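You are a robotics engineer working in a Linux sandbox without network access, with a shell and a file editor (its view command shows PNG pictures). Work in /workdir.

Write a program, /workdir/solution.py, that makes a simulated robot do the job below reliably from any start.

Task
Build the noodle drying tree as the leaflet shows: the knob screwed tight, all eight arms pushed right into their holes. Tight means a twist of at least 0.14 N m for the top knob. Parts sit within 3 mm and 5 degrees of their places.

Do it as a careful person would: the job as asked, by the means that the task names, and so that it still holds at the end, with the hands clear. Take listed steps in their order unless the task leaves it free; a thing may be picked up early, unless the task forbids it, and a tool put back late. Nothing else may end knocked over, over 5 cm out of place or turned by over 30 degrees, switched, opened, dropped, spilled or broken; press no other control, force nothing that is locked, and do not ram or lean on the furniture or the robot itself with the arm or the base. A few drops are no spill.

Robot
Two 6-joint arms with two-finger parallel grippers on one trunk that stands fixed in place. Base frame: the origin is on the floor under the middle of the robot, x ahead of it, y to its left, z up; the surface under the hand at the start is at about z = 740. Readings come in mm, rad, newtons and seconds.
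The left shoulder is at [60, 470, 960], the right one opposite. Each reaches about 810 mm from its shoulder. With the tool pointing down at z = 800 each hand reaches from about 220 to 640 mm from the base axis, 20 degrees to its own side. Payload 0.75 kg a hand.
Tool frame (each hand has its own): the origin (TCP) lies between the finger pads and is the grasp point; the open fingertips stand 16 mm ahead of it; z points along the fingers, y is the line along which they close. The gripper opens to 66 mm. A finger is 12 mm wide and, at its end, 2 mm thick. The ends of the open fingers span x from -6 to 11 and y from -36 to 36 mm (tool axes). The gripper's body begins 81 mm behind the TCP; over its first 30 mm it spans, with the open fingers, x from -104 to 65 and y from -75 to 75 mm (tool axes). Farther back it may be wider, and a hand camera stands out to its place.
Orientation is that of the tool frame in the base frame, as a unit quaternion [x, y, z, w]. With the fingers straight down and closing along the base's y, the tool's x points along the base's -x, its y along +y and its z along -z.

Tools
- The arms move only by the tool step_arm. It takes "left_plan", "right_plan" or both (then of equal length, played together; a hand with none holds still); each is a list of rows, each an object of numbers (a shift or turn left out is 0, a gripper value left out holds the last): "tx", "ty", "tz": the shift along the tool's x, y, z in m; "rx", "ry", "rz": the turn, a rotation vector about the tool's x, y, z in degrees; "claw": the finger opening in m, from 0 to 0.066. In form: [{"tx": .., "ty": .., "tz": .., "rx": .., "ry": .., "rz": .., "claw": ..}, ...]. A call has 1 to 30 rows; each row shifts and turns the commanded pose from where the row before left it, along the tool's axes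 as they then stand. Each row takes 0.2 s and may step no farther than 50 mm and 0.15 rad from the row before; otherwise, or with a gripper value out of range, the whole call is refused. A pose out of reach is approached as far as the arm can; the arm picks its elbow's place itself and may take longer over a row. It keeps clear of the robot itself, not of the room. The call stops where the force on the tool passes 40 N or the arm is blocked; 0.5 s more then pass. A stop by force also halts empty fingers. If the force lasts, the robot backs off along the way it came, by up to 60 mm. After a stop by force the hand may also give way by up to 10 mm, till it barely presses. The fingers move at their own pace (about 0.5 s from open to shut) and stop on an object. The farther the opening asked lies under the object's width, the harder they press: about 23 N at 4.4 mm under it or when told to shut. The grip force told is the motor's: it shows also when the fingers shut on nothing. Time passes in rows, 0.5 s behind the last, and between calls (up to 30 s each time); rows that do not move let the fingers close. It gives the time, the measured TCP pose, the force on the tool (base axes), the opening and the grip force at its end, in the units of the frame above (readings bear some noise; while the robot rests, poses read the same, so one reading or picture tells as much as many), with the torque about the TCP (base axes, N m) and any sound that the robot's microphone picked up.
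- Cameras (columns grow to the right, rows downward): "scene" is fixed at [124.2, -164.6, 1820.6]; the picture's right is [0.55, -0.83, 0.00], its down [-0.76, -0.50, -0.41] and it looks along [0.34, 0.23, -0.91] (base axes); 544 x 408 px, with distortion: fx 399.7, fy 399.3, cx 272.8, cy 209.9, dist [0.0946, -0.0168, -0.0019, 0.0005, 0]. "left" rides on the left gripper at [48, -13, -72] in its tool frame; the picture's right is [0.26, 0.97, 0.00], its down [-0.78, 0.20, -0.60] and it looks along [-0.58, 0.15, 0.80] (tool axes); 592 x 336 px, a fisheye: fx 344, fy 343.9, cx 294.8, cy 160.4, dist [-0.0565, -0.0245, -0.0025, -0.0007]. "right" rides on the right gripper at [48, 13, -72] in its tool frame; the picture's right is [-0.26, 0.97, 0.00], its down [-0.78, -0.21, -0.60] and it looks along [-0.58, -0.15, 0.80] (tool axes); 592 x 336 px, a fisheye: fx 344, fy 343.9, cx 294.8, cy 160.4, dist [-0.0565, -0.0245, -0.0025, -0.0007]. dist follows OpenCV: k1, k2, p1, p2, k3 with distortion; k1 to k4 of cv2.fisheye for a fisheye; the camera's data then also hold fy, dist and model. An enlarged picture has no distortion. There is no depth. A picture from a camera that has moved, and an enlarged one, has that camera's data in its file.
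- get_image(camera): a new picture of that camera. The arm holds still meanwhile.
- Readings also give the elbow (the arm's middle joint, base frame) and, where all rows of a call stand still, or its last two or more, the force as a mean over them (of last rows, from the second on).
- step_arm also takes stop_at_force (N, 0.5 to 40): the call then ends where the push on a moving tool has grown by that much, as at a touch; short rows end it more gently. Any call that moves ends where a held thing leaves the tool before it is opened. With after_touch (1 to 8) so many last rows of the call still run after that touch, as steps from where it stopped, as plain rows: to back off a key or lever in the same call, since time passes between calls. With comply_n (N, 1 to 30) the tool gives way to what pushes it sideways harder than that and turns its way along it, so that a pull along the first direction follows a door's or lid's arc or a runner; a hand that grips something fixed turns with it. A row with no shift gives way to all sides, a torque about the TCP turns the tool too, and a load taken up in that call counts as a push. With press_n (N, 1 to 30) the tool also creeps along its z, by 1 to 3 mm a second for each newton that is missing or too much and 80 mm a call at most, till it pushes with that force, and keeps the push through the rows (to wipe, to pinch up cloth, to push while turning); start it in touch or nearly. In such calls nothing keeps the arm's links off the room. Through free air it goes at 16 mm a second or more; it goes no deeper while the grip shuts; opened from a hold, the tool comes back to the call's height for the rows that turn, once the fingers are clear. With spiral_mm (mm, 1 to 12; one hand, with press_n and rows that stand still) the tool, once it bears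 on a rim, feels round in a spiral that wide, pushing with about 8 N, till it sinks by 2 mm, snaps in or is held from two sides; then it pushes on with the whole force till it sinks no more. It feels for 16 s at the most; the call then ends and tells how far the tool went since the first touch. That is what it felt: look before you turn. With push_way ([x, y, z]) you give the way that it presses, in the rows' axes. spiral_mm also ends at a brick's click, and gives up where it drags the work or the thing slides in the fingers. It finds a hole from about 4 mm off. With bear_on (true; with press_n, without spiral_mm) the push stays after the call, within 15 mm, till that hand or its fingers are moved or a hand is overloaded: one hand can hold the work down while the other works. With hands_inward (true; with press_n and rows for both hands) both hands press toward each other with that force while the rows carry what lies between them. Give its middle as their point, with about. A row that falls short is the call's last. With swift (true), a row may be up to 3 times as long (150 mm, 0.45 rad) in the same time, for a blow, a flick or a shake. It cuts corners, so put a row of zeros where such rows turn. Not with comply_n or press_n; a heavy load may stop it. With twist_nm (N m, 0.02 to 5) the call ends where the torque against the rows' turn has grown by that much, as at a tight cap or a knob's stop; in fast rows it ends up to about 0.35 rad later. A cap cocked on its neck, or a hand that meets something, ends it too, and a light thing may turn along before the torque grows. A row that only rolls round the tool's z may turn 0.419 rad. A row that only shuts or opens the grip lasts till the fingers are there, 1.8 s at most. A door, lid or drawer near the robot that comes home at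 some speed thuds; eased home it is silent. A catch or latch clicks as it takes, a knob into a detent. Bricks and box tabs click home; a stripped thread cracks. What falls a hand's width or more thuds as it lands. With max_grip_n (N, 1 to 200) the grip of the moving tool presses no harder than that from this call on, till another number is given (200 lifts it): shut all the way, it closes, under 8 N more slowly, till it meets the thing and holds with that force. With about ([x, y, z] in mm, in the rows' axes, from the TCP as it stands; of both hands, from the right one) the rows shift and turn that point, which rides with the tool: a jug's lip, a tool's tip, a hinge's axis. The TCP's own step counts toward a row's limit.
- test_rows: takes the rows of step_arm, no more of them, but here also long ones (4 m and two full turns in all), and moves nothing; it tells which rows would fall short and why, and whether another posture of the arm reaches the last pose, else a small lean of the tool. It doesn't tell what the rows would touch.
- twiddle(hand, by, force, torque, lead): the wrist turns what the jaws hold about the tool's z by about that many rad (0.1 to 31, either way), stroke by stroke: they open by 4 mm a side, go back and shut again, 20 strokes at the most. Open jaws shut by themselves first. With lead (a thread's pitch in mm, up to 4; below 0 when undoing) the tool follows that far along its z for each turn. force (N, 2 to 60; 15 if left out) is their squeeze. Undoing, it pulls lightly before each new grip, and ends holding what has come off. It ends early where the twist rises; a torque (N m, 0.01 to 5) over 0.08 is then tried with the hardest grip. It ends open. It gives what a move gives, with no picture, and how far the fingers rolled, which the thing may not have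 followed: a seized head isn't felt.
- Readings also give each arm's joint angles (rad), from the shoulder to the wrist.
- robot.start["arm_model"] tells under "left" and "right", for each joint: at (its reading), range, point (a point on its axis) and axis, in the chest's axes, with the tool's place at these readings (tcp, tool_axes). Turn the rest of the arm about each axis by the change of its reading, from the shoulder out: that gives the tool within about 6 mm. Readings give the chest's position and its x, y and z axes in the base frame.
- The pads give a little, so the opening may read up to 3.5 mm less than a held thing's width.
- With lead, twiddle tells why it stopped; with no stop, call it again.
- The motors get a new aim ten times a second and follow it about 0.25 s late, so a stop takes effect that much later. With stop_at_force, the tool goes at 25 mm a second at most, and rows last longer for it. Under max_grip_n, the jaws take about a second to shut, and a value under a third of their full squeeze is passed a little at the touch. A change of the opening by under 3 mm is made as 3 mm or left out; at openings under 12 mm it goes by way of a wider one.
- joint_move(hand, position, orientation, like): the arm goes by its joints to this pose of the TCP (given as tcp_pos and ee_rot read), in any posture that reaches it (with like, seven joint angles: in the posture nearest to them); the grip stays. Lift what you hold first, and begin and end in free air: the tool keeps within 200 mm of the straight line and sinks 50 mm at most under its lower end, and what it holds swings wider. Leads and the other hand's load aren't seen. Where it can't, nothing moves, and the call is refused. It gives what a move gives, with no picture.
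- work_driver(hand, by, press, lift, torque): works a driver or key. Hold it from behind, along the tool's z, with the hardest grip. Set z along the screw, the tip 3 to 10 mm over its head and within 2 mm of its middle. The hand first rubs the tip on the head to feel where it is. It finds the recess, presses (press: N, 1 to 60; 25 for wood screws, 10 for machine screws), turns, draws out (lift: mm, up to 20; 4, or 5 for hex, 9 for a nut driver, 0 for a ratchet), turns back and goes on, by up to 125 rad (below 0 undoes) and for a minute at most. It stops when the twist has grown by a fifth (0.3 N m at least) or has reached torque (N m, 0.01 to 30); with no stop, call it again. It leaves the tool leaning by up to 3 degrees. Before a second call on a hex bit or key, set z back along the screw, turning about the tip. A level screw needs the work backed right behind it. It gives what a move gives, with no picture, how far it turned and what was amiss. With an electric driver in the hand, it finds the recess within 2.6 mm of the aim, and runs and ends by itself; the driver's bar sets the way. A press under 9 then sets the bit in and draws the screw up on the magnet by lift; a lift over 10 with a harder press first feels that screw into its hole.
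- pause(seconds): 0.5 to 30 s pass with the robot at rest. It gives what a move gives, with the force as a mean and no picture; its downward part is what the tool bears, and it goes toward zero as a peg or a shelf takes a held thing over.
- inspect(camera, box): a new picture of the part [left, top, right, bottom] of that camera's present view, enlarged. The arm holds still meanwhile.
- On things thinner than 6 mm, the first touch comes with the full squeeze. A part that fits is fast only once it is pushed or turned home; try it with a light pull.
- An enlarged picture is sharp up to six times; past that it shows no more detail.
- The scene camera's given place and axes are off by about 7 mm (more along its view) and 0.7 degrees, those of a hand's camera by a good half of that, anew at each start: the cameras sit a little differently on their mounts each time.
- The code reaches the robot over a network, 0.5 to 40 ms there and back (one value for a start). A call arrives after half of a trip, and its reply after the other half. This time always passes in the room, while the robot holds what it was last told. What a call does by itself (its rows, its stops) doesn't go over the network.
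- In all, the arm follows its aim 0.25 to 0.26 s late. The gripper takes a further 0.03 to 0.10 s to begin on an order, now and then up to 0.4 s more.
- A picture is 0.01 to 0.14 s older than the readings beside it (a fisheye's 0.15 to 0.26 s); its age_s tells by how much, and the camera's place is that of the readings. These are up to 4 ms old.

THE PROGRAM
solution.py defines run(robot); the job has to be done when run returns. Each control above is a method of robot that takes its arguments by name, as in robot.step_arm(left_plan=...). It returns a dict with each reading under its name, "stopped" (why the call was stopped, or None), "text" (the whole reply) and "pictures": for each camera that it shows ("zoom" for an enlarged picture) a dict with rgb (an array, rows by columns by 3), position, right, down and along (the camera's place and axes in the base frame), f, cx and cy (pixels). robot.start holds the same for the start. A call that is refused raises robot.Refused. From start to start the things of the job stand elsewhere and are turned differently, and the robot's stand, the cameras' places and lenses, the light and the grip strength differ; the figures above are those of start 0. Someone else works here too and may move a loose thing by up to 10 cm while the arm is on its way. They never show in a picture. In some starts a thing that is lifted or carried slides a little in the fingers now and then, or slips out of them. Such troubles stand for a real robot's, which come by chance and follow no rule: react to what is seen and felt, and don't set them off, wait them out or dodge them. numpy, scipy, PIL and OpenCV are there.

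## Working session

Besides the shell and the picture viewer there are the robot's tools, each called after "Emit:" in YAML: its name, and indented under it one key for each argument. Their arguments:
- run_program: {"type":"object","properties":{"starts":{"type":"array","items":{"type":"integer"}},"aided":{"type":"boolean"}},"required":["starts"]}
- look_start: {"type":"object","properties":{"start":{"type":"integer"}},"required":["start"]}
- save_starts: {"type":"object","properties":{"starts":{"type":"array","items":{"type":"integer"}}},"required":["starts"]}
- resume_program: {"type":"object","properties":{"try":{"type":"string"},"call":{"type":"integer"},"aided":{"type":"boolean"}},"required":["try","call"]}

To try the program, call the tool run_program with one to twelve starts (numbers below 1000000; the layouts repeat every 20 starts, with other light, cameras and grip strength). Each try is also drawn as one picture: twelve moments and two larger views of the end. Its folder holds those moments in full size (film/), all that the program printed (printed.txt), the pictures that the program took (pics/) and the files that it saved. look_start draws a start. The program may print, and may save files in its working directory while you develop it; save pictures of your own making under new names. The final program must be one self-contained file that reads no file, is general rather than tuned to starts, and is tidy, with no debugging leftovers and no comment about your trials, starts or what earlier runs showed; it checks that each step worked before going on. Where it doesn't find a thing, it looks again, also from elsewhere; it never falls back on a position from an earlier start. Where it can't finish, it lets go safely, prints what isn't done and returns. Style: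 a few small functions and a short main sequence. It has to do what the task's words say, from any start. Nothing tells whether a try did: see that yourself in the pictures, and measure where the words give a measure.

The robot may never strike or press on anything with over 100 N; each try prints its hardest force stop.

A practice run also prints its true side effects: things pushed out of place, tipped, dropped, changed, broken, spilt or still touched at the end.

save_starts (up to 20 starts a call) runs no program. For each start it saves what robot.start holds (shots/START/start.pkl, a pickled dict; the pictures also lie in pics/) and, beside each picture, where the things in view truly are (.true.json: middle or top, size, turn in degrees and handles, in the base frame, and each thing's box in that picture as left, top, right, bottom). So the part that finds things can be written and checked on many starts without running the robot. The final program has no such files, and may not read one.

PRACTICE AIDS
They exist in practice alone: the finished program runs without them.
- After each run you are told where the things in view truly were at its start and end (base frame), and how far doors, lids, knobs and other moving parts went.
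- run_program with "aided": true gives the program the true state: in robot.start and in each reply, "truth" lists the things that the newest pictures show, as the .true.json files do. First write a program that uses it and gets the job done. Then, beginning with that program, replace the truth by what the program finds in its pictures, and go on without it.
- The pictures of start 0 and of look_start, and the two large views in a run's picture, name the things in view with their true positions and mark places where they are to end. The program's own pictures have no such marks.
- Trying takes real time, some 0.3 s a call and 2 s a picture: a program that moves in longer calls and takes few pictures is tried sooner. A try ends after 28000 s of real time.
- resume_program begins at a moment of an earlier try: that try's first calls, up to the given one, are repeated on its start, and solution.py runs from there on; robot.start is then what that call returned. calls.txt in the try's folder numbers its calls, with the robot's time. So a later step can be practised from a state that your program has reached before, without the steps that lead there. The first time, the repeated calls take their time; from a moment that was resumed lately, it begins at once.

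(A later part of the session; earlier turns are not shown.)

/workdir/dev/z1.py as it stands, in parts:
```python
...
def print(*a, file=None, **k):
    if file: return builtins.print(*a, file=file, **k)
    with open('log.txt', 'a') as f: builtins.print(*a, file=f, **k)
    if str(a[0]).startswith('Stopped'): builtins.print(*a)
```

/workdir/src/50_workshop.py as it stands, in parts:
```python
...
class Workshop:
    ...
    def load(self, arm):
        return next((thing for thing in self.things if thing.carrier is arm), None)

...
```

```bash
cd /workdir; cut -c1-260 runs/052_start28/log.txt
```

```text
       fit locate dowel 0.87 d [-0.55  0.31  0.05] [-0.   -0.03  0.39]
[1339 t2419 c1] locate dowel [ 514.68 -476.39  761.29] z[ 0.99 -0.11  0.  ] yaw 83.9  | TRUE dowel [506.0, -475.0, 762.0] y-6.0 t0 [758.0, 767.0]
[1339 t2419 c2] take dowel right lean 75 h 17 open 25 at [ 514.68 -476.39  761.29]
       fit take dowel 0.74 d [ 2.57 -0.84  0.37] [-0.01 -0.12  0.04]
     gap 7.8 miss [-0.7   0.   -0.35] [-0.06 -0.64  0.14]
       fit sight base 0.75 d [0.51 0.5  0.38] [-0.   -0.   -0.19] | dowel 0.86 d [-1.87 -1.47  1.54] [ 0.13 -0.16  0.12]
       fit height_seen base 0.68 d [-0.09 -0.14  0.  ] [ 0.  0. -0.] | dowel 0.80 d [-0.15  0.16 -0.15] [-0.03  0.04  0.08]
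[1376 t2480 c4]   height 9.5 off [-0.42 -0.3 ] tilt [0.16 0.25] TRUE h 9.4 dz 0.0 hub [369.0, -76.0, 948.0] y87.0 dowel y42.0 t0
       fit height_seen base 0.68 d [0.03 0.09 0.  ] [0. 0. 0.] | dowel 0.77 d [-0.04  0.05 -0.05] [ 0.04 -0.05  0.  ]
[1379 t2484 c5]   height 1.5 off [-1.05  0.34] tilt [0.18 0.43] TRUE h 0.9 dz 1.0 hub [369.0, -75.0, 948.0] y86.0 dowel y42.0 t0
       fit height_seen base 0.64 d [ 0.02 -0.13  0.  ] [ 0. -0.  0.] | dowel 0.73 d [-0.04  0.01  0.01] [ 0.03 -0.04 -0.24]
[1382 t2487 c5]   height -0.4 off [ 0.11 -0.83] tilt [0.59 0.91] TRUE h -0.5 dz 1.0 hub [370.0, -73.0, 948.0] y86.0 dowel y41.0 t1
burst held
  None -138 h-0.5 z948 943/952 y41 t0 |  -48 h 0.9 z944 935/954 y-48 t18 |   42 h 0.1 z944 934/954 y-137 t108 |  132 h 0.1 z945 935/954 y132 t36 || red h 948 935/960 y87 t1 short 916 896/936 y-107 t1 thick 964 960/969 y123 t0
  None -138 h-0.5 z948 943/952 y41 t0 |  -48 h 0.9 z944 935/954 y-48 t18 |   42 h 0.1 z944 934/954 y-137 t108 |  132 h 0.1 z945 935/954 y132 t36 || red h 948 935/960 y87 t1 short 916 896/936 y-107 t1 thick 964 960/969 y123 t0
  None -138 h-0.5 z948 943/952 y41 t0 |  -48 h 0.9 z944 935/954 y-48 t18 |   42 h 0.1 z944 934/954 y-137 t108 |  132 h 0.1 z945 935/954 y132 t36 || red h 948 935/960 y87 t1 short 916 896/936 y-107 t1 thick 964 960/969 y123 t0
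  None -138 h-0.5 z948 943/952 y41 t0 |  -48 h 0.9 z944 935/954 y-48 t18 |   42 h 0.1 z944 934/954 y-137 t108 |  132 h 0.1 z945 935/954 y132 t36 || red h 948 935/960 y87 t1 short 916 896/936 y-107 t1 thick 964 960/969 y123 t0
  None -138 h-0.5 z948 943/952 y41 t0 |  -48 h 0.9 z944 935/954 y-48 t18 |   42 h 0.1 z944 934/954 y-137 t108 |  132 h 0.1 z945 935/954 y132 t36 || red h 948 935/960 y87 t1 short 916 896/936 y-107 t1 thick 964 960/969 y123 t0
  None -138 h-0.5 z948 943/952 y41 t0 |  -48 h 0.9 z944 935/954 y-48 t18 |   42 h 0.1 z944 934/954 y-137 t108 |  132 h 0.1 z945 935/954 y132 t36 || red h 948 935/960 y87 t1 short 916 896/936 y-107 t1 thick 964 960/969 y123 t0
  None -138 h-0.5 z948 943/952 y41 t0 |  -48 h 0.9 z944 935/954 y-48 t18 |   42 h 0.1 z944 934/954 y-137 t108 |  132 h 0.1 z945 935/954 y132 t36 || red h 948 935/960 y87 t1 short 916 896/936 y-107 t1 thick 964 960/969 y123 t0
  None -138 h-0.5 z948 943/952 y41 t0 |  -48 h 0.9 z944 935/954 y-48 t18 |   42 h 0.1 z944 934/954 y-137 t108 |  132 h 0.1 z945 935/954 y132 t36 || red h 948 935/960 y87 t1 short 916 896/936 y-107 t1 thick 964 960/969 y123 t0
burst relaxed
  None -138 h-0.5 z948 943/953 y41 t0 |  -48 h 0.9 z945 935/954 y-48 t18 |   43 h-0.6 z944 934/954 y-137 t108 |  132 h 0.1 z945 935/954 y132 t36 || red h 948 935/960 y87 t1 short 916 896/936 y-107 t1 thick 964 960/969 y123 t0
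  None -138 h-0.5 z948 943/953 y41 t0 |  -48 h 0.9 z945 935/954 y-48 t18 |   43 h-0.6 z944 934/954 y-137 t108 |  132 h 0.1 z945 935/954 y132 t35 || red h 948 935/960 y87 t1 short 916 896/936 y-107 t1 thick 964 960/969 y123 t0
  None -138 h-0.5 z948 943/953 y41 t0 |  -48 h 0.9 z945 935/954 y-48 t18 |   43 h-0.6 z944 934/954 y-137 t108 |  132 h 0.1 z945 935/954 y132 t35 || red h 948 935/960 y87 t1 short 916 896/936 y-107 t1 thick 964 960/969 y123 t0
burst open
  None -137 h 0.8 z945 938/953 y43 t3 |  -49 h 2.4 z945 935/954 y-50 t26 |   43 h-0.6 z945 937/954 y-137 t107 |  134 h 2.2 z945 936/955 y134 t36 || red h 948 936/960 y87 t0 short 916 896/936 y-107 t0 thick 965 960/969 y123 t0
  None -137 h 0.8 z945 937/953 y43 t3 |  -49 h 2.4 z947 941/954 y-50 t27 |   43 h-0.6 z946 937/954 y-137 t108 |  134 h 2.2 z944 934/955 y134 t37 || red h 948 936/960 y87 t0 short 916 896/936 y-107 t0 thick 965 960/969 y123 t0
  None -137 h 0.8 z945 936/953 y43 t3 |  -49 h 2.4 z944 934/954 y-50 t26 |   43 h-0.6 z946 938/954 y-137 t109 |  134 h 2.2 z945 935/955 y134 t36 || red h 948 936/960 y87 t0 short 916 896/936 y-107 t0 thick 964 960/969 y123 t0
  None -137 h 0.8 z946 940/953 y43 t1 |  -49 h 3.0 z945 935/954 y-50 t28 |   43 h-0.6 z946 937/954 y-137 t109 |  134 h 2.2 z944 935/954 y134 t36 || red h 948 936/960 y87 t0 short 916 896/936 y-107 t0 thick 964 960/969 y123 t0
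  None -137 h 0.8 z945 938/953 y43 t3 |  -49 h 3.0 z947 940/954 y-50 t28 |   43 h-0.6 z946 937/954 y-137 t109 |  134 h 2.2 z947 940/954 y134 t36 || red h 948 936/960 y87 t0 short 916 896/936 y-107 t0 thick 964 960/969 y123 t0
  None -137 h 0.8 z946 939/953 y43 t2 |  -49 h 3.8 z945 936/954 y-50 t28 |   43 h-0.6 z946 938/954 y-137 t109 |  134 h 2.2 z945 936/955 y134 t36 || red h 948 936/960 y87 t0 short 916 896/936 y-107 t0 thick 964 960/969 y123 t0
  None -137 h 0.8 z945 937/953 y43 t3 |  -50 h 3.1 z949 942/956 y-50 t27 |   43 h-0.6 z946 937/954 y-137 t108 |  134 h 2.2 z947 941/954 y134 t36 || red h 948 936/960 y87 t0 short 916 896/936 y-107 t0 thick 964 960/969 y123 t0
  None -137 h 0.8 z947 941/952 y43 t1 |  -50 h 3.1 z945 936/955 y-50 t28 |   43 h-0.6 z946 938/954 y-137 t109 |  134 h 2.2 z944 934/955 y134 t36 || red h 948 936/960 y87 t0 short 916 896/936 y-107 t0 thick 965 960/969 y123 t0
  None -137 h 0.8 z947 942/952 y43 t1 |  -49 h 3.8 z946 939/954 y-50 t28 |   43 h-0.6 z946 937/954 y-137 t109 |  134 h 2.2 z945 936/955 y134 t36 || red h 948 936/960 y87 t0 short 916 896/936 y-107 t0 thick 964 960/969 y123 t0
  None -137 h 0.8 z945 937/953 y43 t3 |  -49 h 3.8 z945 935/954 y-50 t28 |   43 h-0.6 z946 937/954 y-137 t109 |  134 h 2.2 z945 935/955 y134 t37 || red h 948 936/960 y87 t0 short 916 896/936 y-107 t0 thick 964 960/969 y123 t0
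  None -137 h 0.8 z946 939/953 y43 t2 |  -49 h 3.8 z946 939/954 y-50 t28 |   43 h-0.6 z945 937/954 y-137 t108 |  134 h 2.2 z948 941/954 y134 t36 || red h 948 936/960 y87 t0 short 916 896/936 y-107 t0 thick 964 960/969 y123 t0
  None -137 h 0.8 z946 940/953 y43 t2 |  -49 h 3.8 z946 937/954 y-50 t27 |   43 h-0.6 z945 937/954 y-137 t108 |  134 h 2.9 z946 938/955 y134 t36 || red h 948 936/960 y87 t0 short 916 896/936 y-107 t0 thick 964 960/969 y123 t0
  None -137 h 0.8 z945 937/953 y43 t3 |  -49 h 3.8 z946 937/954 y-50 t25 |   43 h-0.6 z946 937/954 y-137 t108 |  133 h 2.9 z946 939/954 y134 t36 || red h 948 936/960 y87 t0 short 916 896/936 y-107 t0 thick 964 960/969 y123 t0
  None -137 h 0.8 z946 939/953 y43 t2 |  -49 h 5.2 z947 940/954 y-50 t23 |   43 h-0.6 z946 937/954 y-137 t107 |  133 h 2.9 z947 939/954 y134 t36 || red h 948 936/960 y87 t0 short 916 896/936 y-107 t0 thick 964 960/969 y123 t0
  None -137 h 0.8 z945 938/953 y43 t2 |  -49 h 5.2 z950 942/958 y-50 t21 |   43 h-0.6 z946 939/954 y-137 t108 |  133 h 2.9 z948 941/954 y134 t36 || red h 948 936/960 y87 t0 short 916 896/936 y-107 t0 thick 964 960/969 y123 t0
  None -137 h 1.5 z946 939/953 y43 t2 |  -49 h 5.2 z944 934/954 y-50 t19 |   43 h-0.6 z947 939/954 y-137 t108 |  134 h 3.6 z944 933/955 y134 t36 || red h 948 936/960 y87 t0 short 916 896/936 y-107 t0 thick 965 960/969 y123 t0
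  None -137 h 1.5 z946 939/953 y43 t2 |  -49 h 5.2 z945 936/954 y-50 t19 |   43 h-0.6 z946 937/954 y-137 t108 |  134 h 3.6 z947 939/954 y134 t37 || red h 948 936/960 y87 t0 short 916 896/936 y-107 t0 thick 964 960/969 y123 t0
  None -137 h 2.2 z945 938/953 y43 t3 |  -49 h 5.2 z943 933/954 y-50 t19 |   43 h-0.6 z946 938/954 y-137 t108 |  134 h 3.6 z945 936/955 y134 t36 || red h 948 936/960 y87 t0 short 916 896/936 y-107 t0 thick 964 960/969 y123 t0
  None -137 h 2.2 z946 940/953 y43 t2 |  -49 h 5.2 z945 935/954 y-49 t18 |   43 h-0.6 z946 937/954 y-137 t108 |  134 h 3.6 z948 941/954 y134 t37 || red h 948 936/960 y87 t0 short 916 896/936 y-107 t0 thick 964 960/969 y123 t0
  None -137 h 2.2 z945 936/953 y43 t4 |  -49 h 5.9 z943 931/954 y-49 t19 |   43 h-0.6 z945 937/954 y-137 t108 |  134 h 3.6 z945 935/955 y134 t36 || red h 948 936/960 y87 t0 short 916 896/936 y-107 t0 thick 964 960/969 y123 t0
  None -137 h 2.2 z947 940/953 y43 t2 |  -49 h 6.6 z944 935/954 y-49 t19 |   43 h-0.6 z946 939/954 y-137 t106 |  134 h 4.3 z944 933/955 y135 t37 || red h 948 936/960 y87 t0 short 916 896/936 y-107 t0 thick 964 960/969 y123 t0
  None -138 h 1.5 z945 936/953 y43 t5 |  -49 h 5.9 z942 930/954 y-49 t19 |   43 h-0.6 z946 937/954 y-138 t106 |  134 h 4.3 z944 934/955 y134 t37 || red h 948 936/960 y87 t0 short 916 896/936 y-107 t0 thick 964 960/969 y123 t0
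  None -137 h 2.2 z947 941/953 y43 t3 |  -49 h 6.6 z943 933/954 y-49 t19 |   43 h-0.6 z945 937/954 y-138 t106 |  134 h 4.3 z946 938/955 y135 t36 || red h 948 936/960 y87 t0 short 916 896/936 y-107 t0 thick 965 960/969 y123 t0
  None -137 h 2.2 z946 939/953 y43 t2 |  -49 h 6.6 z943 932/954 y-49 t17 |   43 h-0.6 z945 937/954 y-138 t107 |  134 h 4.3 z947 939/954 y135 t35 || red h 948 936/960 y87 t0 short 916 896/936 y-107 t0 thick 964 960/969 y123 t0
  None -137 h 2.2 z945 936/953 y43 t3 |  -49 h 6.6 z943 932/954 y-49 t17 |   43 h-0.6 z945 937/954 y-138 t107 |  134 h 4.3 z946 937/954 y135 t36 || red h 948 936/960 y87 t0 short 916 896/936 y-107 t0 thick 964 960/969 y123 t0
  None -137 h 2.2 z947 940/953 y43 t4 |  -49 h 6.6 z943 932/954 y-49 t20 |   43 h-0.6 z946 938/954 y-138 t106 |  134 h 4.3 z946 938/955 y135 t36 || red h 948 936/960 y87 t0 short 916 896/936 y-107 t0 thick 965 960/969 y123 t0
  None -137 h 2.2 z945 936/953 y43 t5 |  -49 h 6.6 z942 930/954 y-49 t20 |   43 h-0.6 z946 937/954 y-138 t106 |  134 h 4.3 z944 933/955 y135 t36 || red h 948 936/960 y87 t0 short 916 896/936 y-107 t0 thick 964 960/969 y123 t0
  None -137 h 2.2 z946 939/953 y44 t2 |  -49 h 7.3 z944 934/954 y-49 t17 |   43 h-0.6 z945 937/954 y-138 t107 |  134 h 4.3 z944 934/955 y135 t36 || red h 948 936/960 y87 t0 short 916 896/936 y-107 t0 thick 965 960/969 y123 t0
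  None -137 h 2.9 z944 936/953 y44 t3 |  -49 h 8.7 z946 938/954 y-49 t19 |   43 h-0.6 z946 938/954 y-138 t106 |  134 h 4.3 z945 935/955 y135 t36 || red h 948 936/960 y87 t0 short 916 896/936 y-107 t0 thick 964 960/969 y123 t0
  None -137 h 2.2 z947 942/953 y44 t1 |  -49 h 8.7 z941 928/954 y-49 t20 |   43 h-0.6 z946 937/954 y-138 t108 |  134 h 4.3 z944 934/955 y135 t37 || red h 948 936/960 y87 t0 short 916 896/936 y-107 t0 thick 965 960/969 y123 t0
  None -137 h 2.9 z944 936/953 y43 t3 |  -49 h 8.7 z941 927/954 y-49 t19 |   43 h-0.6 z945 937/954 y-138 t108 |  134 h 4.3 z944 933/955 y135 t37 || red h 948 936/960 y87 t0 short 916 896/936 y-107 t0 thick 964 960/969 y123 t0
  None -138 h 3.0 z945 937/953 y43 t3 |  -48 h 9.4 z944 934/954 y-49 t15 |   43 h-0.6 z946 937/954 y-138 t108 |  135 h 5.0 z947 941/954 y135 t38 || red h 948 936/960 y87 t0 short 916 896/936 y-107 t0 thick 964 960/969 y123 t0
  None -138 h 3.0 z944 936/953 y43 t3 |  -48 h 9.4 z939 925/954 y-49 t16 |   43 h-0.6 z946 937/954 y-138 t108 |  135 h 5.0 z944 932/955 y136 t38 || red h 948 936/960 y87 t0 short 916 896/936 y-107 t0 thick 965 960/969 y123 t0
  None -138 h 3.0 z944 935/953 y43 t4 |  -49 h10.1 z937 921/954 y-49 t20 |   43 h-0.6 z945 937/954 y-137 t108 |  135 h 5.0 z944 933/955 y136 t38 || red h 948 936/960 y87 t0 short 916 896/936 y-107 t0 thick 964 960/969 y123 t0
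  None -138 h 3.0 z947 941/953 y43 t2 |  -48 h11.5 z944 935/954 y-48 t19 |   43 h-0.6 z946 937/954 y-138 t109 |  135 h 5.7 z946 938/954 y136 t30 || red h 948 936/960 y87 t0 short 916 896/936 y-107 t0 thick 964 960/969 y123 t0
  None -138 h 3.0 z944 935/953 y43 t4 |  -48 h12.2 z938 922/954 y-48 t20 |   43 h-0.6 z945 937/954 y-138 t109 |  135 h 5.7 z944 933/955 y136 t30 || red h 948 936/960 y87 t0 short 916 896/936 y-107 t0 thick 964 960/969 y123 t0
  None -137 h 3.6 z945 938/953 y43 t3 |  -48 h10.8 z926 897/954 y-48 t27 |   43 h-0.6 z946 938/954 y-137 t111 |  135 h 5.7 z945 937/954 y136 t33 || red h 948 936/960 y87 t0 short 916 896/936 y-107 t0 thick 964 960/969 y123 t0
  None -137 h 3.6 z944 935/953 y43 t4 |   43 h-0.6 z946 938/954 y-138 t111 |  135 h 6.4 z943 931/955 y136 t36 || red h 948 936/960 y87 t0 short 916 896/936 y-107 t0 thick 964 960/969 y123 t0
  None -137 h 3.6 z945 937/953 y43 t3 |   43 h-0.6 z946 938/954 y-138 t112 |  135 h 6.4 z943 932/955 y136 t36 || red h 948 936/960 y87 t0 short 916 896/936 y-107 t0 thick 965 960/969 y123 t0
  None -138 h 3.0 z947 941/953 y43 t4 |   43 h 0.1 z946 937/954 y-137 t113 |  135 h 6.4 z945 935/955 y136 t36 || red h 948 936/960 y87 t0 short 916 896/936 y-107 t0 thick 965 960/969 y123 t0
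burst later
  None -137 h 3.6 z944 934/953 y43 t4 |   44 h-0.7 z946 938/954 y-137 t113 |  135 h 6.4 z942 929/955 y136 t37 || red h 948 936/960 y87 t1 short 916 896/936 y-107 t0 thick 965 960/969 y123 t1
  None -137 h 3.6 z944 934/953 y43 t4 |   43 h 0.1 z946 938/955 y-137 t121 |  135 h 7.1 z942 929/955 y136 t37 || red h 948 936/960 y88 t0 short 916 896/936 y-107 t0 thick 965 960/969 y123 t0
  None -136 h 3.6 z944 936/953 y44 t3 |   43 h 0.1 z946 937/955 y-137 t128 |  134 h 9.9 z941 926/955 y135 t37 || red h 948 936/960 y88 t0 short 916 896/936 y-107 t0 thick 965 960/969 y123 t0
  None -136 h 4.3 z946 940/953 y45 t2 |   43 h-0.6 z946 937/955 y-138 t128 || red h 948 936/960 y88 t0 short 916 896/936 y-107 t0 thick 964 960/969 y123 t0
  None -136 h 4.3 z944 936/953 y45 t3 |   43 h-0.6 z946 937/955 y-138 t127 || red h 948 936/960 y88 t0 short 916 896/936 y-107 t0 thick 964 960/969 y123 t0
  None -136 h 4.3 z944 934/953 y45 t4 |   43 h-0.6 z945 935/955 y-138 t126 || red h 948 936/960 y88 t0 short 916 896/936 y-107 t0 thick 964 960/969 y123 t0
  None -136 h 4.3 z944 934/953 y45 t4 |   43 h-0.6 z945 935/955 y-138 t126 || red h 948 936/960 y88 t0 short 916 896/936 y-107 t0 thick 964 960/969 y123 t0
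  None -136 h 4.3 z944 934/953 y45 t4 |   43 h-0.6 z945 935/955 y-138 t126 || red h 948 936/960 y88 t0 short 916 896/936 y-107 t0 thick 964 960/969 y123 t0
  None -136 h 4.3 z944 934/953 y45 t4 |   43 h-0.6 z945 935/955 y-138 t126 || red h 948 936/960 y88 t0 short 916 896/936 y-107 t0 thick 964 960/969 y123 t0
  None -136 h 4.3 z944 934/953 y45 t4 |   43 h-0.6 z945 935/955 y-138 t126 || red h 948 936/960 y88 t0 short 916 896/936 y-107 t0 thick 964 960/969 y123 t0
burst away
  None -136 h 4.3 z944 934/953 y45 t4 |   43 h-0.6 z945 935/955 y-138 t126 || red h 948 936/960 y88 t0 short 916 896/936 y-107 t0 thick 964 960/969 y123 t0
  None -136 h 4.3 z944 934/953 y45 t4 |   43 h-0.6 z945 935/955 y-138 t126 || red h 948 936/960 y88 t0 short 916 896/936 y-107 t0 thick 964 960/969 y123 t0
  None -136 h 4.3 z944 934/953 y45 t4 |   43 h-0.6 z945 935/955 y-138 t126 || red h 948 936/960 y88 t0 short 916 896/936 y-107 t0 thick 964 960/969 y123 t0
  None -136 h 4.3 z944 934/953 y45 t4 |   43 h-0.6 z945 935/955 y-138 t126 || red h 948 936/960 y88 t0 short 916 896/936 y-107 t0 thick 964 960/969 y123 t0
  None -136 h 4.3 z944 934/953 y45 t4 |   43 h-0.6 z945 935/955 y-138 t126 || red h 948 936/960 y88 t0 short 916 896/936 y-107 t0 thick 964 960/969 y123 t0
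Stopped: enough. Not done: arm, last check of the arms.
```

```bash
cd /workdir; for r in 049_start0 050_start22 050_start26 050_start29 050_start30 050_start25; do echo == $r; grep -E "seated dowel|take dowel (left|right) lean .* at \[.* (8[0-9][0-9]|9[0-9][0-9])\.[0-9 ]*\]" runs/$r/log.txt | sed -E 's/ dowel y[-0-9.]+ t[0-9]+//; s/ d-?[0-9]+:-?0\.[0-9]//g' | cut -c1-200 | head -32; done
```

```text
== 049_start0
[783 t1410 c5] seated dowel True [ 2.73 -0.46 -0.33] TRUE h -0.4 dz -3.0 hub [425.0, 92.0, 884.0] y169.0 ALL
[876 t1579 c12] seated dowel True [3.58 0.05 0.19] TRUE h 0.0 dz -3.0 hub [425.0, 92.0, 884.0] y168.0 ALL
[947 t1701 c19] seated dowel True [ 2.75 -0.69 -0.07] TRUE h -0.4 dz -3.0 hub [426.0, 93.0, 884.0] y168.0 ALL
[1024 t1843 c26] seated dowel True [4.1  2.55 0.08] TRUE h 0.0 dz -3.0 hub [428.0, 93.0, 884.0] y169.0 ALL
[1118 t2009 c34] seated dowel True [2.98 0.06 0.73] TRUE h 0.2 dz -3.0 hub [426.0, 92.0, 948.0] y-98.0 ALL r37:0.2
[1187 t2134 c40] seated dowel True [2.67 0.24 0.12] TRUE h -1.2 dz -3.0 hub [426.0, 92.0, 948.0] y-99.0 ALL d171:-1.0 r-54:-1.2 r35:-0.2
[1255 t2256 c45] seated dowel True [ 3.84 -0.11  0.94] TRUE h -0.2 dz -3.0 hub [426.0, 92.0, 948.0] y-100.0 ALL d171:-1.0 r-53:1.6 r35:1.2 r125:-0.2
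[1319 t2370 c51] seated dowel False [3.54 1.59 1.94] TRUE h 0.7 dz -3.0 hub [427.0, 93.0, 948.0] y-101.0 ALL r-145:0.7 r-56:0.9 r34:0.9 r123:1.8
[1319 t2370 c51] take dowel left lean 60 h 42 open 25 at [356.28  44.83 944.99]
[1363 t2444 c55] seated dowel True [ 3.01 -1.04  0.78] TRUE h -0.2 dz -3.0 hub [427.0, 92.0, 948.0] y-98.0 ALL r-145:-0.2 r-53:2.2 r38:0.6 r127:2.2
[1371 t2456 c56] seated dowel True [ 2.76 -0.76  0.45] TRUE h 0.6 dz -3.0 hub [426.0, 92.0, 884.0] y169.0 ALL r-145:-0.2 r-53:2.2 r38:0.6 r127:2.2
[1379 t2468 c58] seated dowel True [3.5  0.02 0.6 ] TRUE h 0.6 dz -3.0 hub [426.0, 92.0, 884.0] y169.0 ALL r-145:-0.2 r-53:2.2 r38:0.6 r127:2.2
[1387 t2480 c59] seated dowel True [2.79 0.2  0.05] TRUE h -0.6 dz -3.0 hub [426.0, 92.0, 884.0] y169.0 ALL r-145:-0.2 r-53:2.2 r38:0.6 r127:2.2
[1395 t2491 c60] seated dowel True [3.96 2.52 0.35] TRUE h -0.8 dz -3.0 hub [426.0, 92.0, 884.0] y169.0 ALL r-145:-0.2 r-53:2.2 r38:0.6 r127:2.2
[1403 t2503 c62] seated dowel False [3.28 0.97 2.06] TRUE h 0.6 dz -3.0 hub [427.0, 92.0, 948.0] y-98.0 ALL r-145:-0.2 r-53:2.2 r38:0.6 r127:2.2
[1403 t2503 c62] take dowel left lean 60 h 42 open 25 at [490.44 144.23 944.77]
[1445 t2576 c66] seated dowel True [3.08 0.2  1.08] TRUE h 0.8 dz -3.0 hub [426.0, 93.0, 948.0] y-98.0 ALL r-144:-0.4 r-53:2.2 r37:0.8 r127:1.6
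[1453 t2590 c67] seated dowel False [3.94 0.68 3.05] TRUE h 2.2 dz -4.0 hub [426.0, 93.0, 948.0] y-98.0 ALL r-144:-0.4 r-53:2.2 r37:0.8 r127:1.6
[1456 t2599 c68] take dowel right lean 60 h 42 open 25 at [475.29  26.53 944.15]
[1502 t2683 c71] seated dowel True [3.09 1.68 0.1 ] TRUE h 0.0 dz -3.0 hub [426.0, 93.0, 948.0] y-99.0 ALL r-145:0.7 r-52:0.0 r37:0.2 r127:1.6
[1510 t2695 c73] seated dowel False [4.22 0.77 3.02] TRUE h 1.6 dz -4.0 hub [426.0, 93.0, 948.0] y-99.0 ALL r-145:0.7 r-52:0.0 r37:0.2 r127:1.6
[1510 t2695 c73] take dowel left lean 60 h 35 open 25 at [372.64 161.46 944.05]
[1554 t2765 c77] seated dowel True [ 3.35 -0.48  0.82] TRUE h -0.2 dz -3.0 hub [426.0, 93.0, 948.0] y-99.0 ALL r-145:0.7 r-54:0.4 r35:1.2 r125:-0.2
[1562 t2777 c78] seated dowel False [ 3.54 -1.85  2.1 ] TRUE h 0.7 dz -3.0 hub [426.0, 93.0, 948.0] y-99.0 ALL r-145:0.7 r-54:0.4 r35:1.2 r125:-0.2
[1562 t2777 c79] take dowel left lean 60 h 42 open 25 at [355.61  46.   944.93]
[1606 t2851 c82] seated dowel True [3.09 0.3  1.28] TRUE h -0.2 dz -3.0 hub [426.0, 93.0, 948.0] y-100.0 ALL r-145:-0.2 r-56:0.9 r33:0.4 r124:0.1
[1614 t2863 c84] seated dowel True [ 3.1  -0.17  0.71] TRUE h 0.6 dz -3.0 hub [426.0, 93.0, 884.0] y169.0 ALL r-145:-0.2 r-56:0.9 r33:0.4 r124:0.1
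[1622 t2875 c85] seated dowel True [3.64 0.36 0.5 ] TRUE h -0.6 dz -3.0 hub [426.0, 93.0, 884.0] y169.0 ALL r-145:-0.2 r-56:0.9 r33:0.4 r124:0.1
[1630 t2888 c87] seated dowel True [2.77 1.08 0.2 ] TRUE h 0.2 dz -3.0 hub [426.0, 93.0, 884.0] y169.0 ALL r-145:-0.2 r-56:0.9 r33:0.4 r124:0.1
[1638 t2900 c88] seated dowel True [3.41 3.05 0.24] TRUE h -0.1 dz -3.0 hub [426.0, 93.0, 884.0] y169.0 ALL r-145:-0.2 r-56:0.9 r33:0.4 r124:0.1
[1646 t2911 c90] seated dowel True [ 3.41 -2.92  1.44] TRUE h 0.4 dz -3.0 hub [426.0, 93.0, 948.0] y-100.0 ALL r-145:-0.2 r-56:0.9 r33:0.4 r124:0.1
[1654 t2924 c91] seated dowel True [ 3.42 -1.91  1.12] TRUE h 0.9 dz -3.0 hub [426.0, 93.0, 948.0] y-100.0 ALL r-145:-0.2 r-56:0.9 r33:0.4 r124:0.1
== 050_start22
[773 t1446 c74] seated dowel True [ 3.3  -0.14  1.57] TRUE h -0.1 dz -3.0 hub [340.0, -52.0, 884.0] y-23.0 ALL
[860 t1601 c81] seated dowel True [3.72 0.76 0.75] TRUE h 0.3 dz -3.0 hub [340.0, -52.0, 884.0] y-25.0 ALL d-26:1.2
[930 t1723 c87] seated dowel True [ 3.7  -0.29 -0.  ] TRUE h -0.6 dz -3.0 hub [340.0, -52.0, 884.0] y-24.0 ALL
[997 t1837 c95] seated dowel True [ 2.82 -0.96  1.25] TRUE h 0.1 dz -3.0 hub [340.0, -52.0, 884.0] y-22.0 ALL d-23:1.4
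[1064 t1945 c100] seated dowel True [ 2.25 -0.6  -0.17] TRUE h -0.6 dz -3.0 hub [340.0, -52.0, 948.0] y160.0 ALL d-22:1.0 r25:-0.6
[1128 t2051 c106] seated dowel True [3.39 2.11 0.17] TRUE h -1.0 dz -3.0 hub [339.0, -52.0, 948.0] y158.0 ALL r-66:-1.0 r23:0.5
[1193 t2166 c113] seated dowel True [3.98 0.75 0.31] TRUE h -0.6 dz -3.0 hub [340.0, -52.0, 948.0] y159.0 ALL r-66:-0.1 r23:-0.5 r115:-0.6
[1263 t2290 c119] seated dowel True [3.03 0.27 0.35] TRUE h -0.3 dz -3.0 hub [340.0, -51.0, 948.0] y157.0 ALL r-158:-0.3 r-68:0.1 r22:0.1 r114:-0.1
[1271 t2301 c121] seated dowel True [2.85 0.51 0.52] TRUE h -0.3 dz -3.0 hub [340.0, -51.0, 948.0] y157.0 ALL r-158:-0.3 r-68:0.1 r22:0.1 r114:-0.1
[1282 t2324 c123] seated dowel True [4.05 2.2  0.24] TRUE h -0.1 dz -3.0 hub [340.0, -51.0, 948.0] y157.0 ALL r-158:-0.3 r-68:0.1 r22:0.1 r114:-0.1
[1292 t2346 c124] seated dowel True [3.48 1.55 0.24] TRUE h 0.1 dz -3.0 hub [340.0, -51.0, 948.0] y157.0 ALL r-158:-0.3 r-68:0.1 r22:0.1 r114:-0.1
[1300 t2358 c126] seated dowel True [ 2.47 -0.38  0.09] TRUE h 0.1 dz -3.0 hub [340.0, -51.0, 948.0] y157.0 ALL r-158:-0.3 r-68:0.1 r22:0.1 r114:-0.1
[1308 t2371 c128] seated dowel True [ 2.71 -1.43  1.09] TRUE h 0.5 dz -3.0 hub [340.0, -52.0, 884.0] y-22.0 ALL r-158:-0.3 r-68:0.1 r22:0.1 r114:-0.1
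[1316 t2383 c129] seated dowel True [ 3.81 -0.56  0.19] TRUE h -0.5 dz -3.0 hub [340.0, -52.0, 884.0] y-22.0 ALL r-158:-0.3 r-68:0.1 r22:0.1 r114:-0.1
[1327 t2405 c131] seated dowel True [3.56 0.44 0.62] TRUE h -0.3 dz -3.0 hub [340.0, -52.0, 884.0] y-22.0 ALL r-158:-0.3 r-68:0.1 r22:0.1 r114:-0.1
[1337 t2427 c132] seated dowel True [ 3.11 -1.38  1.51] TRUE h 0.5 dz -3.0 hub [340.0, -52.0, 884.0] y-22.0 ALL r-158:-0.3 r-68:0.1 r22:0.1 r114:-0.1
== 050_start26
[929 t1679 c112] seated dowel True [ 3.12 -1.63  0.98] TRUE h 0.3 dz -3.0 hub [379.0, 107.0, 884.0] y-162.0 ALL
[999 t1812 c119] seated dowel True [ 2.32 -1.33  0.22] TRUE h -0.7 dz -3.0 hub [379.0, 107.0, 884.0] y-161.0 ALL
[1089 t1971 c126] seated dowel True [ 3.46 -0.93  0.54] TRUE h -0.1 dz -3.0 hub [379.0, 107.0, 884.0] y-162.0 ALL
[1154 t2089 c132] seated dowel True [3.17 0.05 0.9 ] TRUE h 0.2 dz -3.0 hub [379.0, 107.0, 884.0] y-161.0 ALL
[1225 t2219 c138] seated dowel True [2.05 0.36 0.4 ] TRUE h -1.0 dz -3.0 hub [379.0, 108.0, 948.0] y-69.0 ALL r-24:-1.0
[1319 t2389 c146] seated dowel True [ 3.59 -0.05  0.69] TRUE h 0.3 dz -3.0 hub [378.0, 107.0, 948.0] y-69.0 ALL r-24:-0.1 r66:0.3
[1381 t2497 c152] seated dowel True [ 2.65 -2.01  0.62] TRUE h 0.3 dz -3.0 hub [379.0, 108.0, 948.0] y-69.0 ALL r-114:0.3 r-24:-0.1 r66:0.3
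[1488 t2689 c161] seated dowel True [ 3.21 -0.47  0.55] TRUE h -0.1 dz -3.0 hub [380.0, 107.0, 948.0] y-68.0 ALL r-115:0.8 r-23:-0.5 r67:0.9 r156:-0.1
[1496 t2702 c163] seated dowel True [ 3.26 -0.53  0.55] TRUE h -0.1 dz -3.0 hub [380.0, 107.0, 948.0] y-68.0 ALL r-115:0.8 r-23:-0.5 r67:0.9 r156:-0.1
[1504 t2714 c165] seated dowel True [ 2.49 -3.09  0.86] TRUE h 0.8 dz -3.0 hub [380.0, 107.0, 948.0] y-68.0 ALL r-115:0.8 r-23:-0.5 r67:0.9 r156:-0.1
[1512 t2727 c166] seated dowel True [ 3.64 -0.74  1.56] TRUE h 0.9 dz -3.0 hub [380.0, 107.0, 948.0] y-68.0 ALL r-115:0.8 r-23:-0.5 r67:0.9 r156:-0.1
[1520 t2740 c168] seated dowel True [1.86 0.32 0.34] TRUE h -0.5 dz -3.0 hub [380.0, 107.0, 948.0] y-68.0 ALL r-115:0.8 r-23:-0.5 r67:0.9 r156:-0.1
[1528 t2752 c169] seated dowel True [3.55 0.56 0.9 ] TRUE h -0.4 dz -3.0 hub [379.0, 108.0, 884.0] y-160.0 ALL r-115:0.8 r-23:-0.5 r67:0.9 r156:-0.1
[1536 t2763 c171] seated dowel True [ 3.5  -0.85  1.24] TRUE h -0.7 dz -3.0 hub [379.0, 108.0, 884.0] y-160.0 ALL r-115:0.8 r-23:-0.5 r67:0.9 r156:-0.1
[1545 t2782 c173] seated dowel True [ 2.57 -0.13  0.12] TRUE h 0.5 dz -3.0 hub [379.0, 108.0, 884.0] y-160.0 ALL r-115:0.8 r-23:-0.5 r67:0.9 r156:-0.1
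[1553 t2797 c175] seated dowel True [ 3.1  -1.82  0.91] TRUE h 0.9 dz -3.0 hub [379.0, 108.0, 884.0] y-160.0 ALL r-115:0.8 r-23:-0.5 r67:0.9 r156:-0.1
== 050_start29
[777 t1374 c73] seated dowel True [ 3.02 -1.7   0.16] TRUE h -0.3 dz -3.0 hub [336.0, 20.0, 884.0] y106.0 ALL
[842 t1489 c79] seated dowel True [3.17 0.12 1.  ] TRUE h 0.9 dz -3.0 hub [336.0, 20.0, 884.0] y107.0 ALL
[917 t1618 c86] seated dowel False [4.12 0.07 2.99] TRUE h 2.2 dz -4.0 hub [336.0, 19.0, 884.0] y106.0 ALL d106:2.2
[917 t1618 c86] take dowel left lean 60 h 35 open 25 at [318.7  103.31 880.7 ]
[961 t1687 c90] seated dowel True [4.35 0.51 0.34] TRUE h 0.6 dz -3.0 hub [337.0, 19.0, 884.0] y106.0 ALL
[1030 t1819 c98] seated dowel True [ 3.14 -0.37  0.37] TRUE h -0.5 dz -3.0 hub [337.0, 20.0, 884.0] y105.0 ALL
[1096 t1930 c104] seated dowel True [ 2.66 -0.53  0.98] TRUE h 0.9 dz -3.0 hub [336.0, 20.0, 948.0] y-164.0 ALL r-30:0.9
[1181 t2080 c112] seated dowel True [ 3.6  -0.69  0.74] TRUE h 0.9 dz -3.0 hub [336.0, 20.0, 948.0] y-164.0 ALL r-28:3.9 r60:0.9
[1245 t2188 c117] seated dowel True [3.45 0.85 0.5 ] TRUE h 0.4 dz -3.0 hub [336.0, 21.0, 948.0] y-165.0 ALL d-165:-1.2 r-119:0.4 r-29:3.5 r60:-0.0
[1311 t2308 c124] seated dowel True [3.29 1.67 0.44] TRUE h -1.0 dz -3.0 hub [337.0, 21.0, 948.0] y-165.0 ALL r-119:1.7 r-29:4.8 r59:0.5 r151:-1.0
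[1319 t2320 c126] seated dowel True [3.32 1.91 0.45] TRUE h -1.0 dz -3.0 hub [337.0, 21.0, 948.0] y-165.0 ALL r-119:1.7 r-29:4.8 r59:0.5 r151:-1.0
[1330 t2344 c128] seated dowel True [4.03 0.99 0.72] TRUE h 1.7 dz -3.0 hub [337.0, 21.0, 948.0] y-165.0 ALL r-119:1.7 r-29:4.8 r59:0.5 r151:-1.0
[1340 t2366 c130] seated dowel False [ 3.43 -0.13  2.02] TRUE h 0.5 dz -3.0 hub [337.0, 21.0, 948.0] y-165.0 ALL r-119:1.7 r-29:4.8 r59:0.5 r151:-1.0
[1340 t2366 c130] take dowel left lean 60 h 42 open 25 at [384.92  95.39 944.46]
[1383 t2442 c134] seated dowel True [ 3.29 -0.65  0.38] TRUE h -0.4 dz -3.0 hub [337.0, 20.0, 948.0] y-165.0 ALL r-119:1.7 r-30:5.3 r59:-0.4 r151:-0.5
[1394 t2465 c136] seated dowel False [4.81 0.73 6.68] TRUE h 5.3 dz -5.0 hub [337.0, 20.0, 948.0] y-165.0 ALL r-119:1.7 r-30:5.3 r59:-0.4 r151:-0.5
[1394 t2465 c136] take dowel right lean 60 h 42 open 25 at [418.96 -18.48 943.38]
[1439 t2540 c140] seated dowel False [ 6.66 -0.12  8.7 ] TRUE h 6.7 dz -6.0 hub [337.0, 20.0, 948.0] y-165.0 ALL d-165:-1.2 r-30:6.7 r61:5.7
[1439 t2540 c141] take dowel right lean 60 h 42 open 25 at [419.58 -20.66 941.56]
[1479 t2608 c144] seated dowel False [ 3.47 -0.26  3.31] TRUE h 1.6 dz -3.0 hub [337.0, 20.0, 948.0] y-163.0 ALL r-28:1.6 r65:7.5
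[1479 t2608 c145] take dowel right lean 60 h 42 open 25 at [416.46 -16.07 944.7 ]
[1525 t2685 c149] seated dowel True [3.01 0.2  0.77] TRUE h -0.9 dz -3.0 hub [336.0, 20.0, 948.0] y-165.0 ALL d-164:-1.0 r-30:-0.9
[1536 t2708 c151] seated dowel True [2.91 0.14 0.17] TRUE h -1.0 dz -3.0 hub [336.0, 20.0, 884.0] y106.0 ALL d-164:-1.0 r-30:-0.9
[1544 t2720 c153] seated dowel True [4.08 0.68 0.4 ] TRUE h 0.0 dz -3.0 hub [336.0, 20.0, 884.0] y106.0 ALL d-164:-1.0 r-30:-0.9
[1554 t2741 c155] seated dowel True [4.1  1.08 0.65] TRUE h 0.3 dz -3.0 hub [336.0, 20.0, 884.0] y106.0 ALL d-164:-1.0 r-30:-0.9
[1565 t2765 c156] seated dowel True [ 3.46 -1.84  0.65] TRUE h 0.5 dz -3.0 hub [336.0, 20.0, 884.0] y106.0 ALL d-164:-1.0 r-30:-0.9
== 050_start30
[767 t1414 c75] seated dowel True [ 3.09 -0.5   0.43] TRUE h -0.2 dz -3.0 hub [356.0, 73.0, 884.0] y129.0 ALL
[837 t1548 c81] seated dowel True [ 2.84 -0.28 -0.25] TRUE h 0.3 dz -3.0 hub [356.0, 74.0, 884.0] y130.0 ALL
[917 t1690 c89] seated dowel True [ 3.39 -0.35  0.61] TRUE h 0.3 dz -3.0 hub [358.0, 73.0, 884.0] y131.0 ALL d-50:-1.1
[992 t1823 c95] seated dowel True [ 2.94  0.01 -0.1 ] TRUE h 0.3 dz -3.0 hub [357.0, 74.0, 884.0] y130.0 ALL
[1064 t1949 c101] seated dowel True [3.08 0.7  0.37] TRUE h -0.9 dz -3.0 hub [356.0, 74.0, 948.0] y132.0 ALL r-3:-0.9
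[1161 t2122 c108] seated dowel True [ 3.38 -0.94  0.44] TRUE h -0.8 dz -3.0 hub [356.0, 74.0, 948.0] y132.0 ALL r-3:0.1 r86:-0.8
[1232 t2242 c114] seated dowel True [ 3.49 -1.54  1.15] TRUE h 0.2 dz -3.0 hub [357.0, 74.0, 948.0] y132.0 ALL d-50:-1.1 r-94:0.2 r-3:0.1 r87:0.2
[1296 t2358 c120] seated dowel True [ 3.29 -0.19  1.15] TRUE h 0.1 dz -3.0 hub [357.0, 74.0, 948.0] y133.0 ALL r-93:2.1 r-2:1.1 r87:2.1 r177:0.1
[1304 t2371 c122] seated dowel True [ 3.26 -0.35  1.11] TRUE h 0.1 dz -3.0 hub [357.0, 74.0, 948.0] y133.0 ALL r-93:2.1 r-2:1.1 r87:2.1 r177:0.1
[1316 t2395 c124] seated dowel True [ 4.17 -0.17  1.62] TRUE h 2.1 dz -4.0 hub [357.0, 74.0, 948.0] y133.0 ALL r-93:2.1 r-2:1.1 r87:2.1 r177:0.1
[1326 t2417 c125] seated dowel True [ 4.54 -1.11 -0.09] TRUE h 2.1 dz -3.0 hub [357.0, 74.0, 948.0] y133.0 ALL r-93:2.1 r-2:1.1 r87:2.1 r177:0.1
[1334 t2430 c127] seated dowel False [3.1  0.16 2.11] TRUE h 1.1 dz -3.0 hub [357.0, 74.0, 948.0] y133.0 ALL r-93:2.1 r-2:1.1 r87:2.1 r177:0.1
[1334 t2430 c127] take dowel left lean 75 h 26 open 25 at [445.78  67.59 944.77]
[1380 t2503 c131] seated dowel True [2.75 0.4  0.6 ] TRUE h 0.1 dz -3.0 hub [357.0, 74.0, 948.0] y132.0 ALL r-93:2.1 r-2:0.1 r87:3.1 r177:1.1
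[1388 t2516 c133] seated dowel True [ 3.05  0.18 -0.09] TRUE h 0.2 dz -3.0 hub [357.0, 74.0, 884.0] y131.0 ALL r-93:2.1 r-2:0.1 r87:3.1 r177:1.1
[1396 t2528 c134] seated dowel True [ 3.39 -1.72  0.78] TRUE h 0.3 dz -3.0 hub [357.0, 74.0, 884.0] y131.0 ALL r-93:2.1 r-2:0.1 r87:3.1 r177:1.1
[1404 t2542 c136] seated dowel True [ 3.22 -1.11 -0.07] TRUE h -0.4 dz -3.0 hub [357.0, 74.0, 884.0] y131.0 ALL r-93:2.1 r-2:0.1 r87:3.1 r177:1.1
[1412 t2554 c138] seated dowel True [3.32 0.28 1.17] TRUE h -0.5 dz -3.0 hub [357.0, 74.0, 884.0] y131.0 ALL r-93:2.1 r-2:0.1 r87:3.1 r177:1.1
[1420 t2567 c139] seated dowel True [3.36 0.3  1.86] TRUE h 1.1 dz -3.0 hub [357.0, 74.0, 948.0] y132.0 ALL r-93:2.1 r-2:0.1 r87:3.1 r177:1.1
[1430 t2589 c141] seated dowel False [ 3.83 -0.81  3.6 ] TRUE h 2.1 dz -4.0 hub [357.0, 74.0, 948.0] y132.0 ALL r-93:2.1 r-2:0.1 r87:3.1 r177:1.1
[1430 t2589 c142] take dowel right lean 60 h 35 open 25 at [357.65 -11.69 944.71]
[1492 t2686 c148] seated dowel True [ 3.4  -1.    0.78] TRUE h -0.7 dz -3.0 hub [358.0, 74.0, 948.0] y131.0 ALL r-95:-0.7 r-5:0.3 r84:2.5 r174:1.5
[1502 t2708 c151] seated dowel False [ 3.69 -2.9   3.23] TRUE h 2.5 dz -4.0 hub [358.0, 74.0, 948.0] y131.0 ALL r-95:-0.7 r-5:0.3 r84:2.5 r174:1.5
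[1502 t2708 c151] take dowel left lean 60 h 42 open 25 at [372.38 157.06 944.28]
[1545 t2783 c154] seated dowel True [ 4.53 -0.46  0.39] TRUE h 1.4 dz -3.0 hub [357.0, 74.0, 948.0] y130.0 ALL d130:1.1 r-93:3.1 r-5:3.4 r84:1.4 r175:2.4
[1553 t2796 c156] seated dowel False [3.7  0.08 4.26] TRUE h 3.4 dz -4.0 hub [357.0, 74.0, 948.0] y130.0 ALL d130:1.1 r-93:3.1 r-5:3.4 r84:1.4 r175:2.4
[1553 t2796 c156] take dowel left lean 90 h 24 open 25 at [447.52  62.24 944.22]
[1596 t2865 c160] seated dowel True [ 2.85 -0.75  0.55] TRUE h 0.3 dz -3.0 hub [356.0, 74.0, 948.0] y131.0 ALL d130:1.1 r-93:4.1 r-5:0.3 r85:2.3 r176:4.2
[1604 t2878 c162] seated dowel True [ 2.8  -2.29  0.23] TRUE h 0.5 dz -3.0 hub [357.0, 74.0, 884.0] y131.0 ALL d130:1.1 r-93:4.1 r-5:0.3 r85:2.3 r176:4.2
[1612 t2890 c163] seated dowel True [ 3.63 -1.23  0.95] TRUE h 1.1 dz -3.0 hub [357.0, 74.0, 884.0] y131.0 ALL d130:1.1 r-93:4.1 r-5:0.3 r85:2.3 r176:4.2
[1620 t2904 c165] seated dowel True [2.98 2.42 0.48] TRUE h 0.1 dz -3.0 hub [357.0, 74.0, 884.0] y131.0 ALL d130:1.1 r-93:4.1 r-5:0.3 r85:2.3 r176:4.2
[1628 t2917 c167] seated dowel True [3.58 2.62 1.55] TRUE h 0.1 dz -3.0 hub [357.0, 74.0, 884.0] y131.0 ALL d130:1.1 r-93:4.1 r-5:0.3 r85:2.3 r176:4.2
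== 050_start25
[845 t1560 c99] seated dowel True [ 2.7  -1.51  0.56] TRUE h -0.1 dz -3.0 hub [384.0, -69.0, 884.0] y-28.0 ALL
[934 t1714 c106] seated dowel True [3.5  0.22 0.48] TRUE h -0.2 dz -3.0 hub [384.0, -70.0, 884.0] y-27.0 ALL
[999 t1822 c111] seated dowel True [3.74 0.63 0.61] TRUE h -0.2 dz -3.0 hub [384.0, -70.0, 884.0] y-27.0 ALL
[1059 t1924 c118] seated dowel True [ 2.9  -1.06  0.54] TRUE h -0.1 dz -3.0 hub [384.0, -69.0, 884.0] y-28.0 ALL
```

```bash
cd /workdir; ls runs/050_start22/film; python3 -c "
from PIL import Image
im=Image.open('runs/050_start22/film.png'); print(im.size)
import json
d=json.load(open('shots/0/pics/000_scene.true.json')); print(d.keys()); print({k:v for k,v in d.items() if k!='things'})
"
```

```text
00_0s.png
01_84s.png
02_212s.png
03_519s.png
04_893s.png
05_1224s.png
06_1602s.png
07_1947s.png
08_2282s.png
09_2347s.png
10_2384s.png
11_2435s.png
(1280, 1000)
dict_keys(['time_s', 'things'])
{'time_s': 0.0}
```

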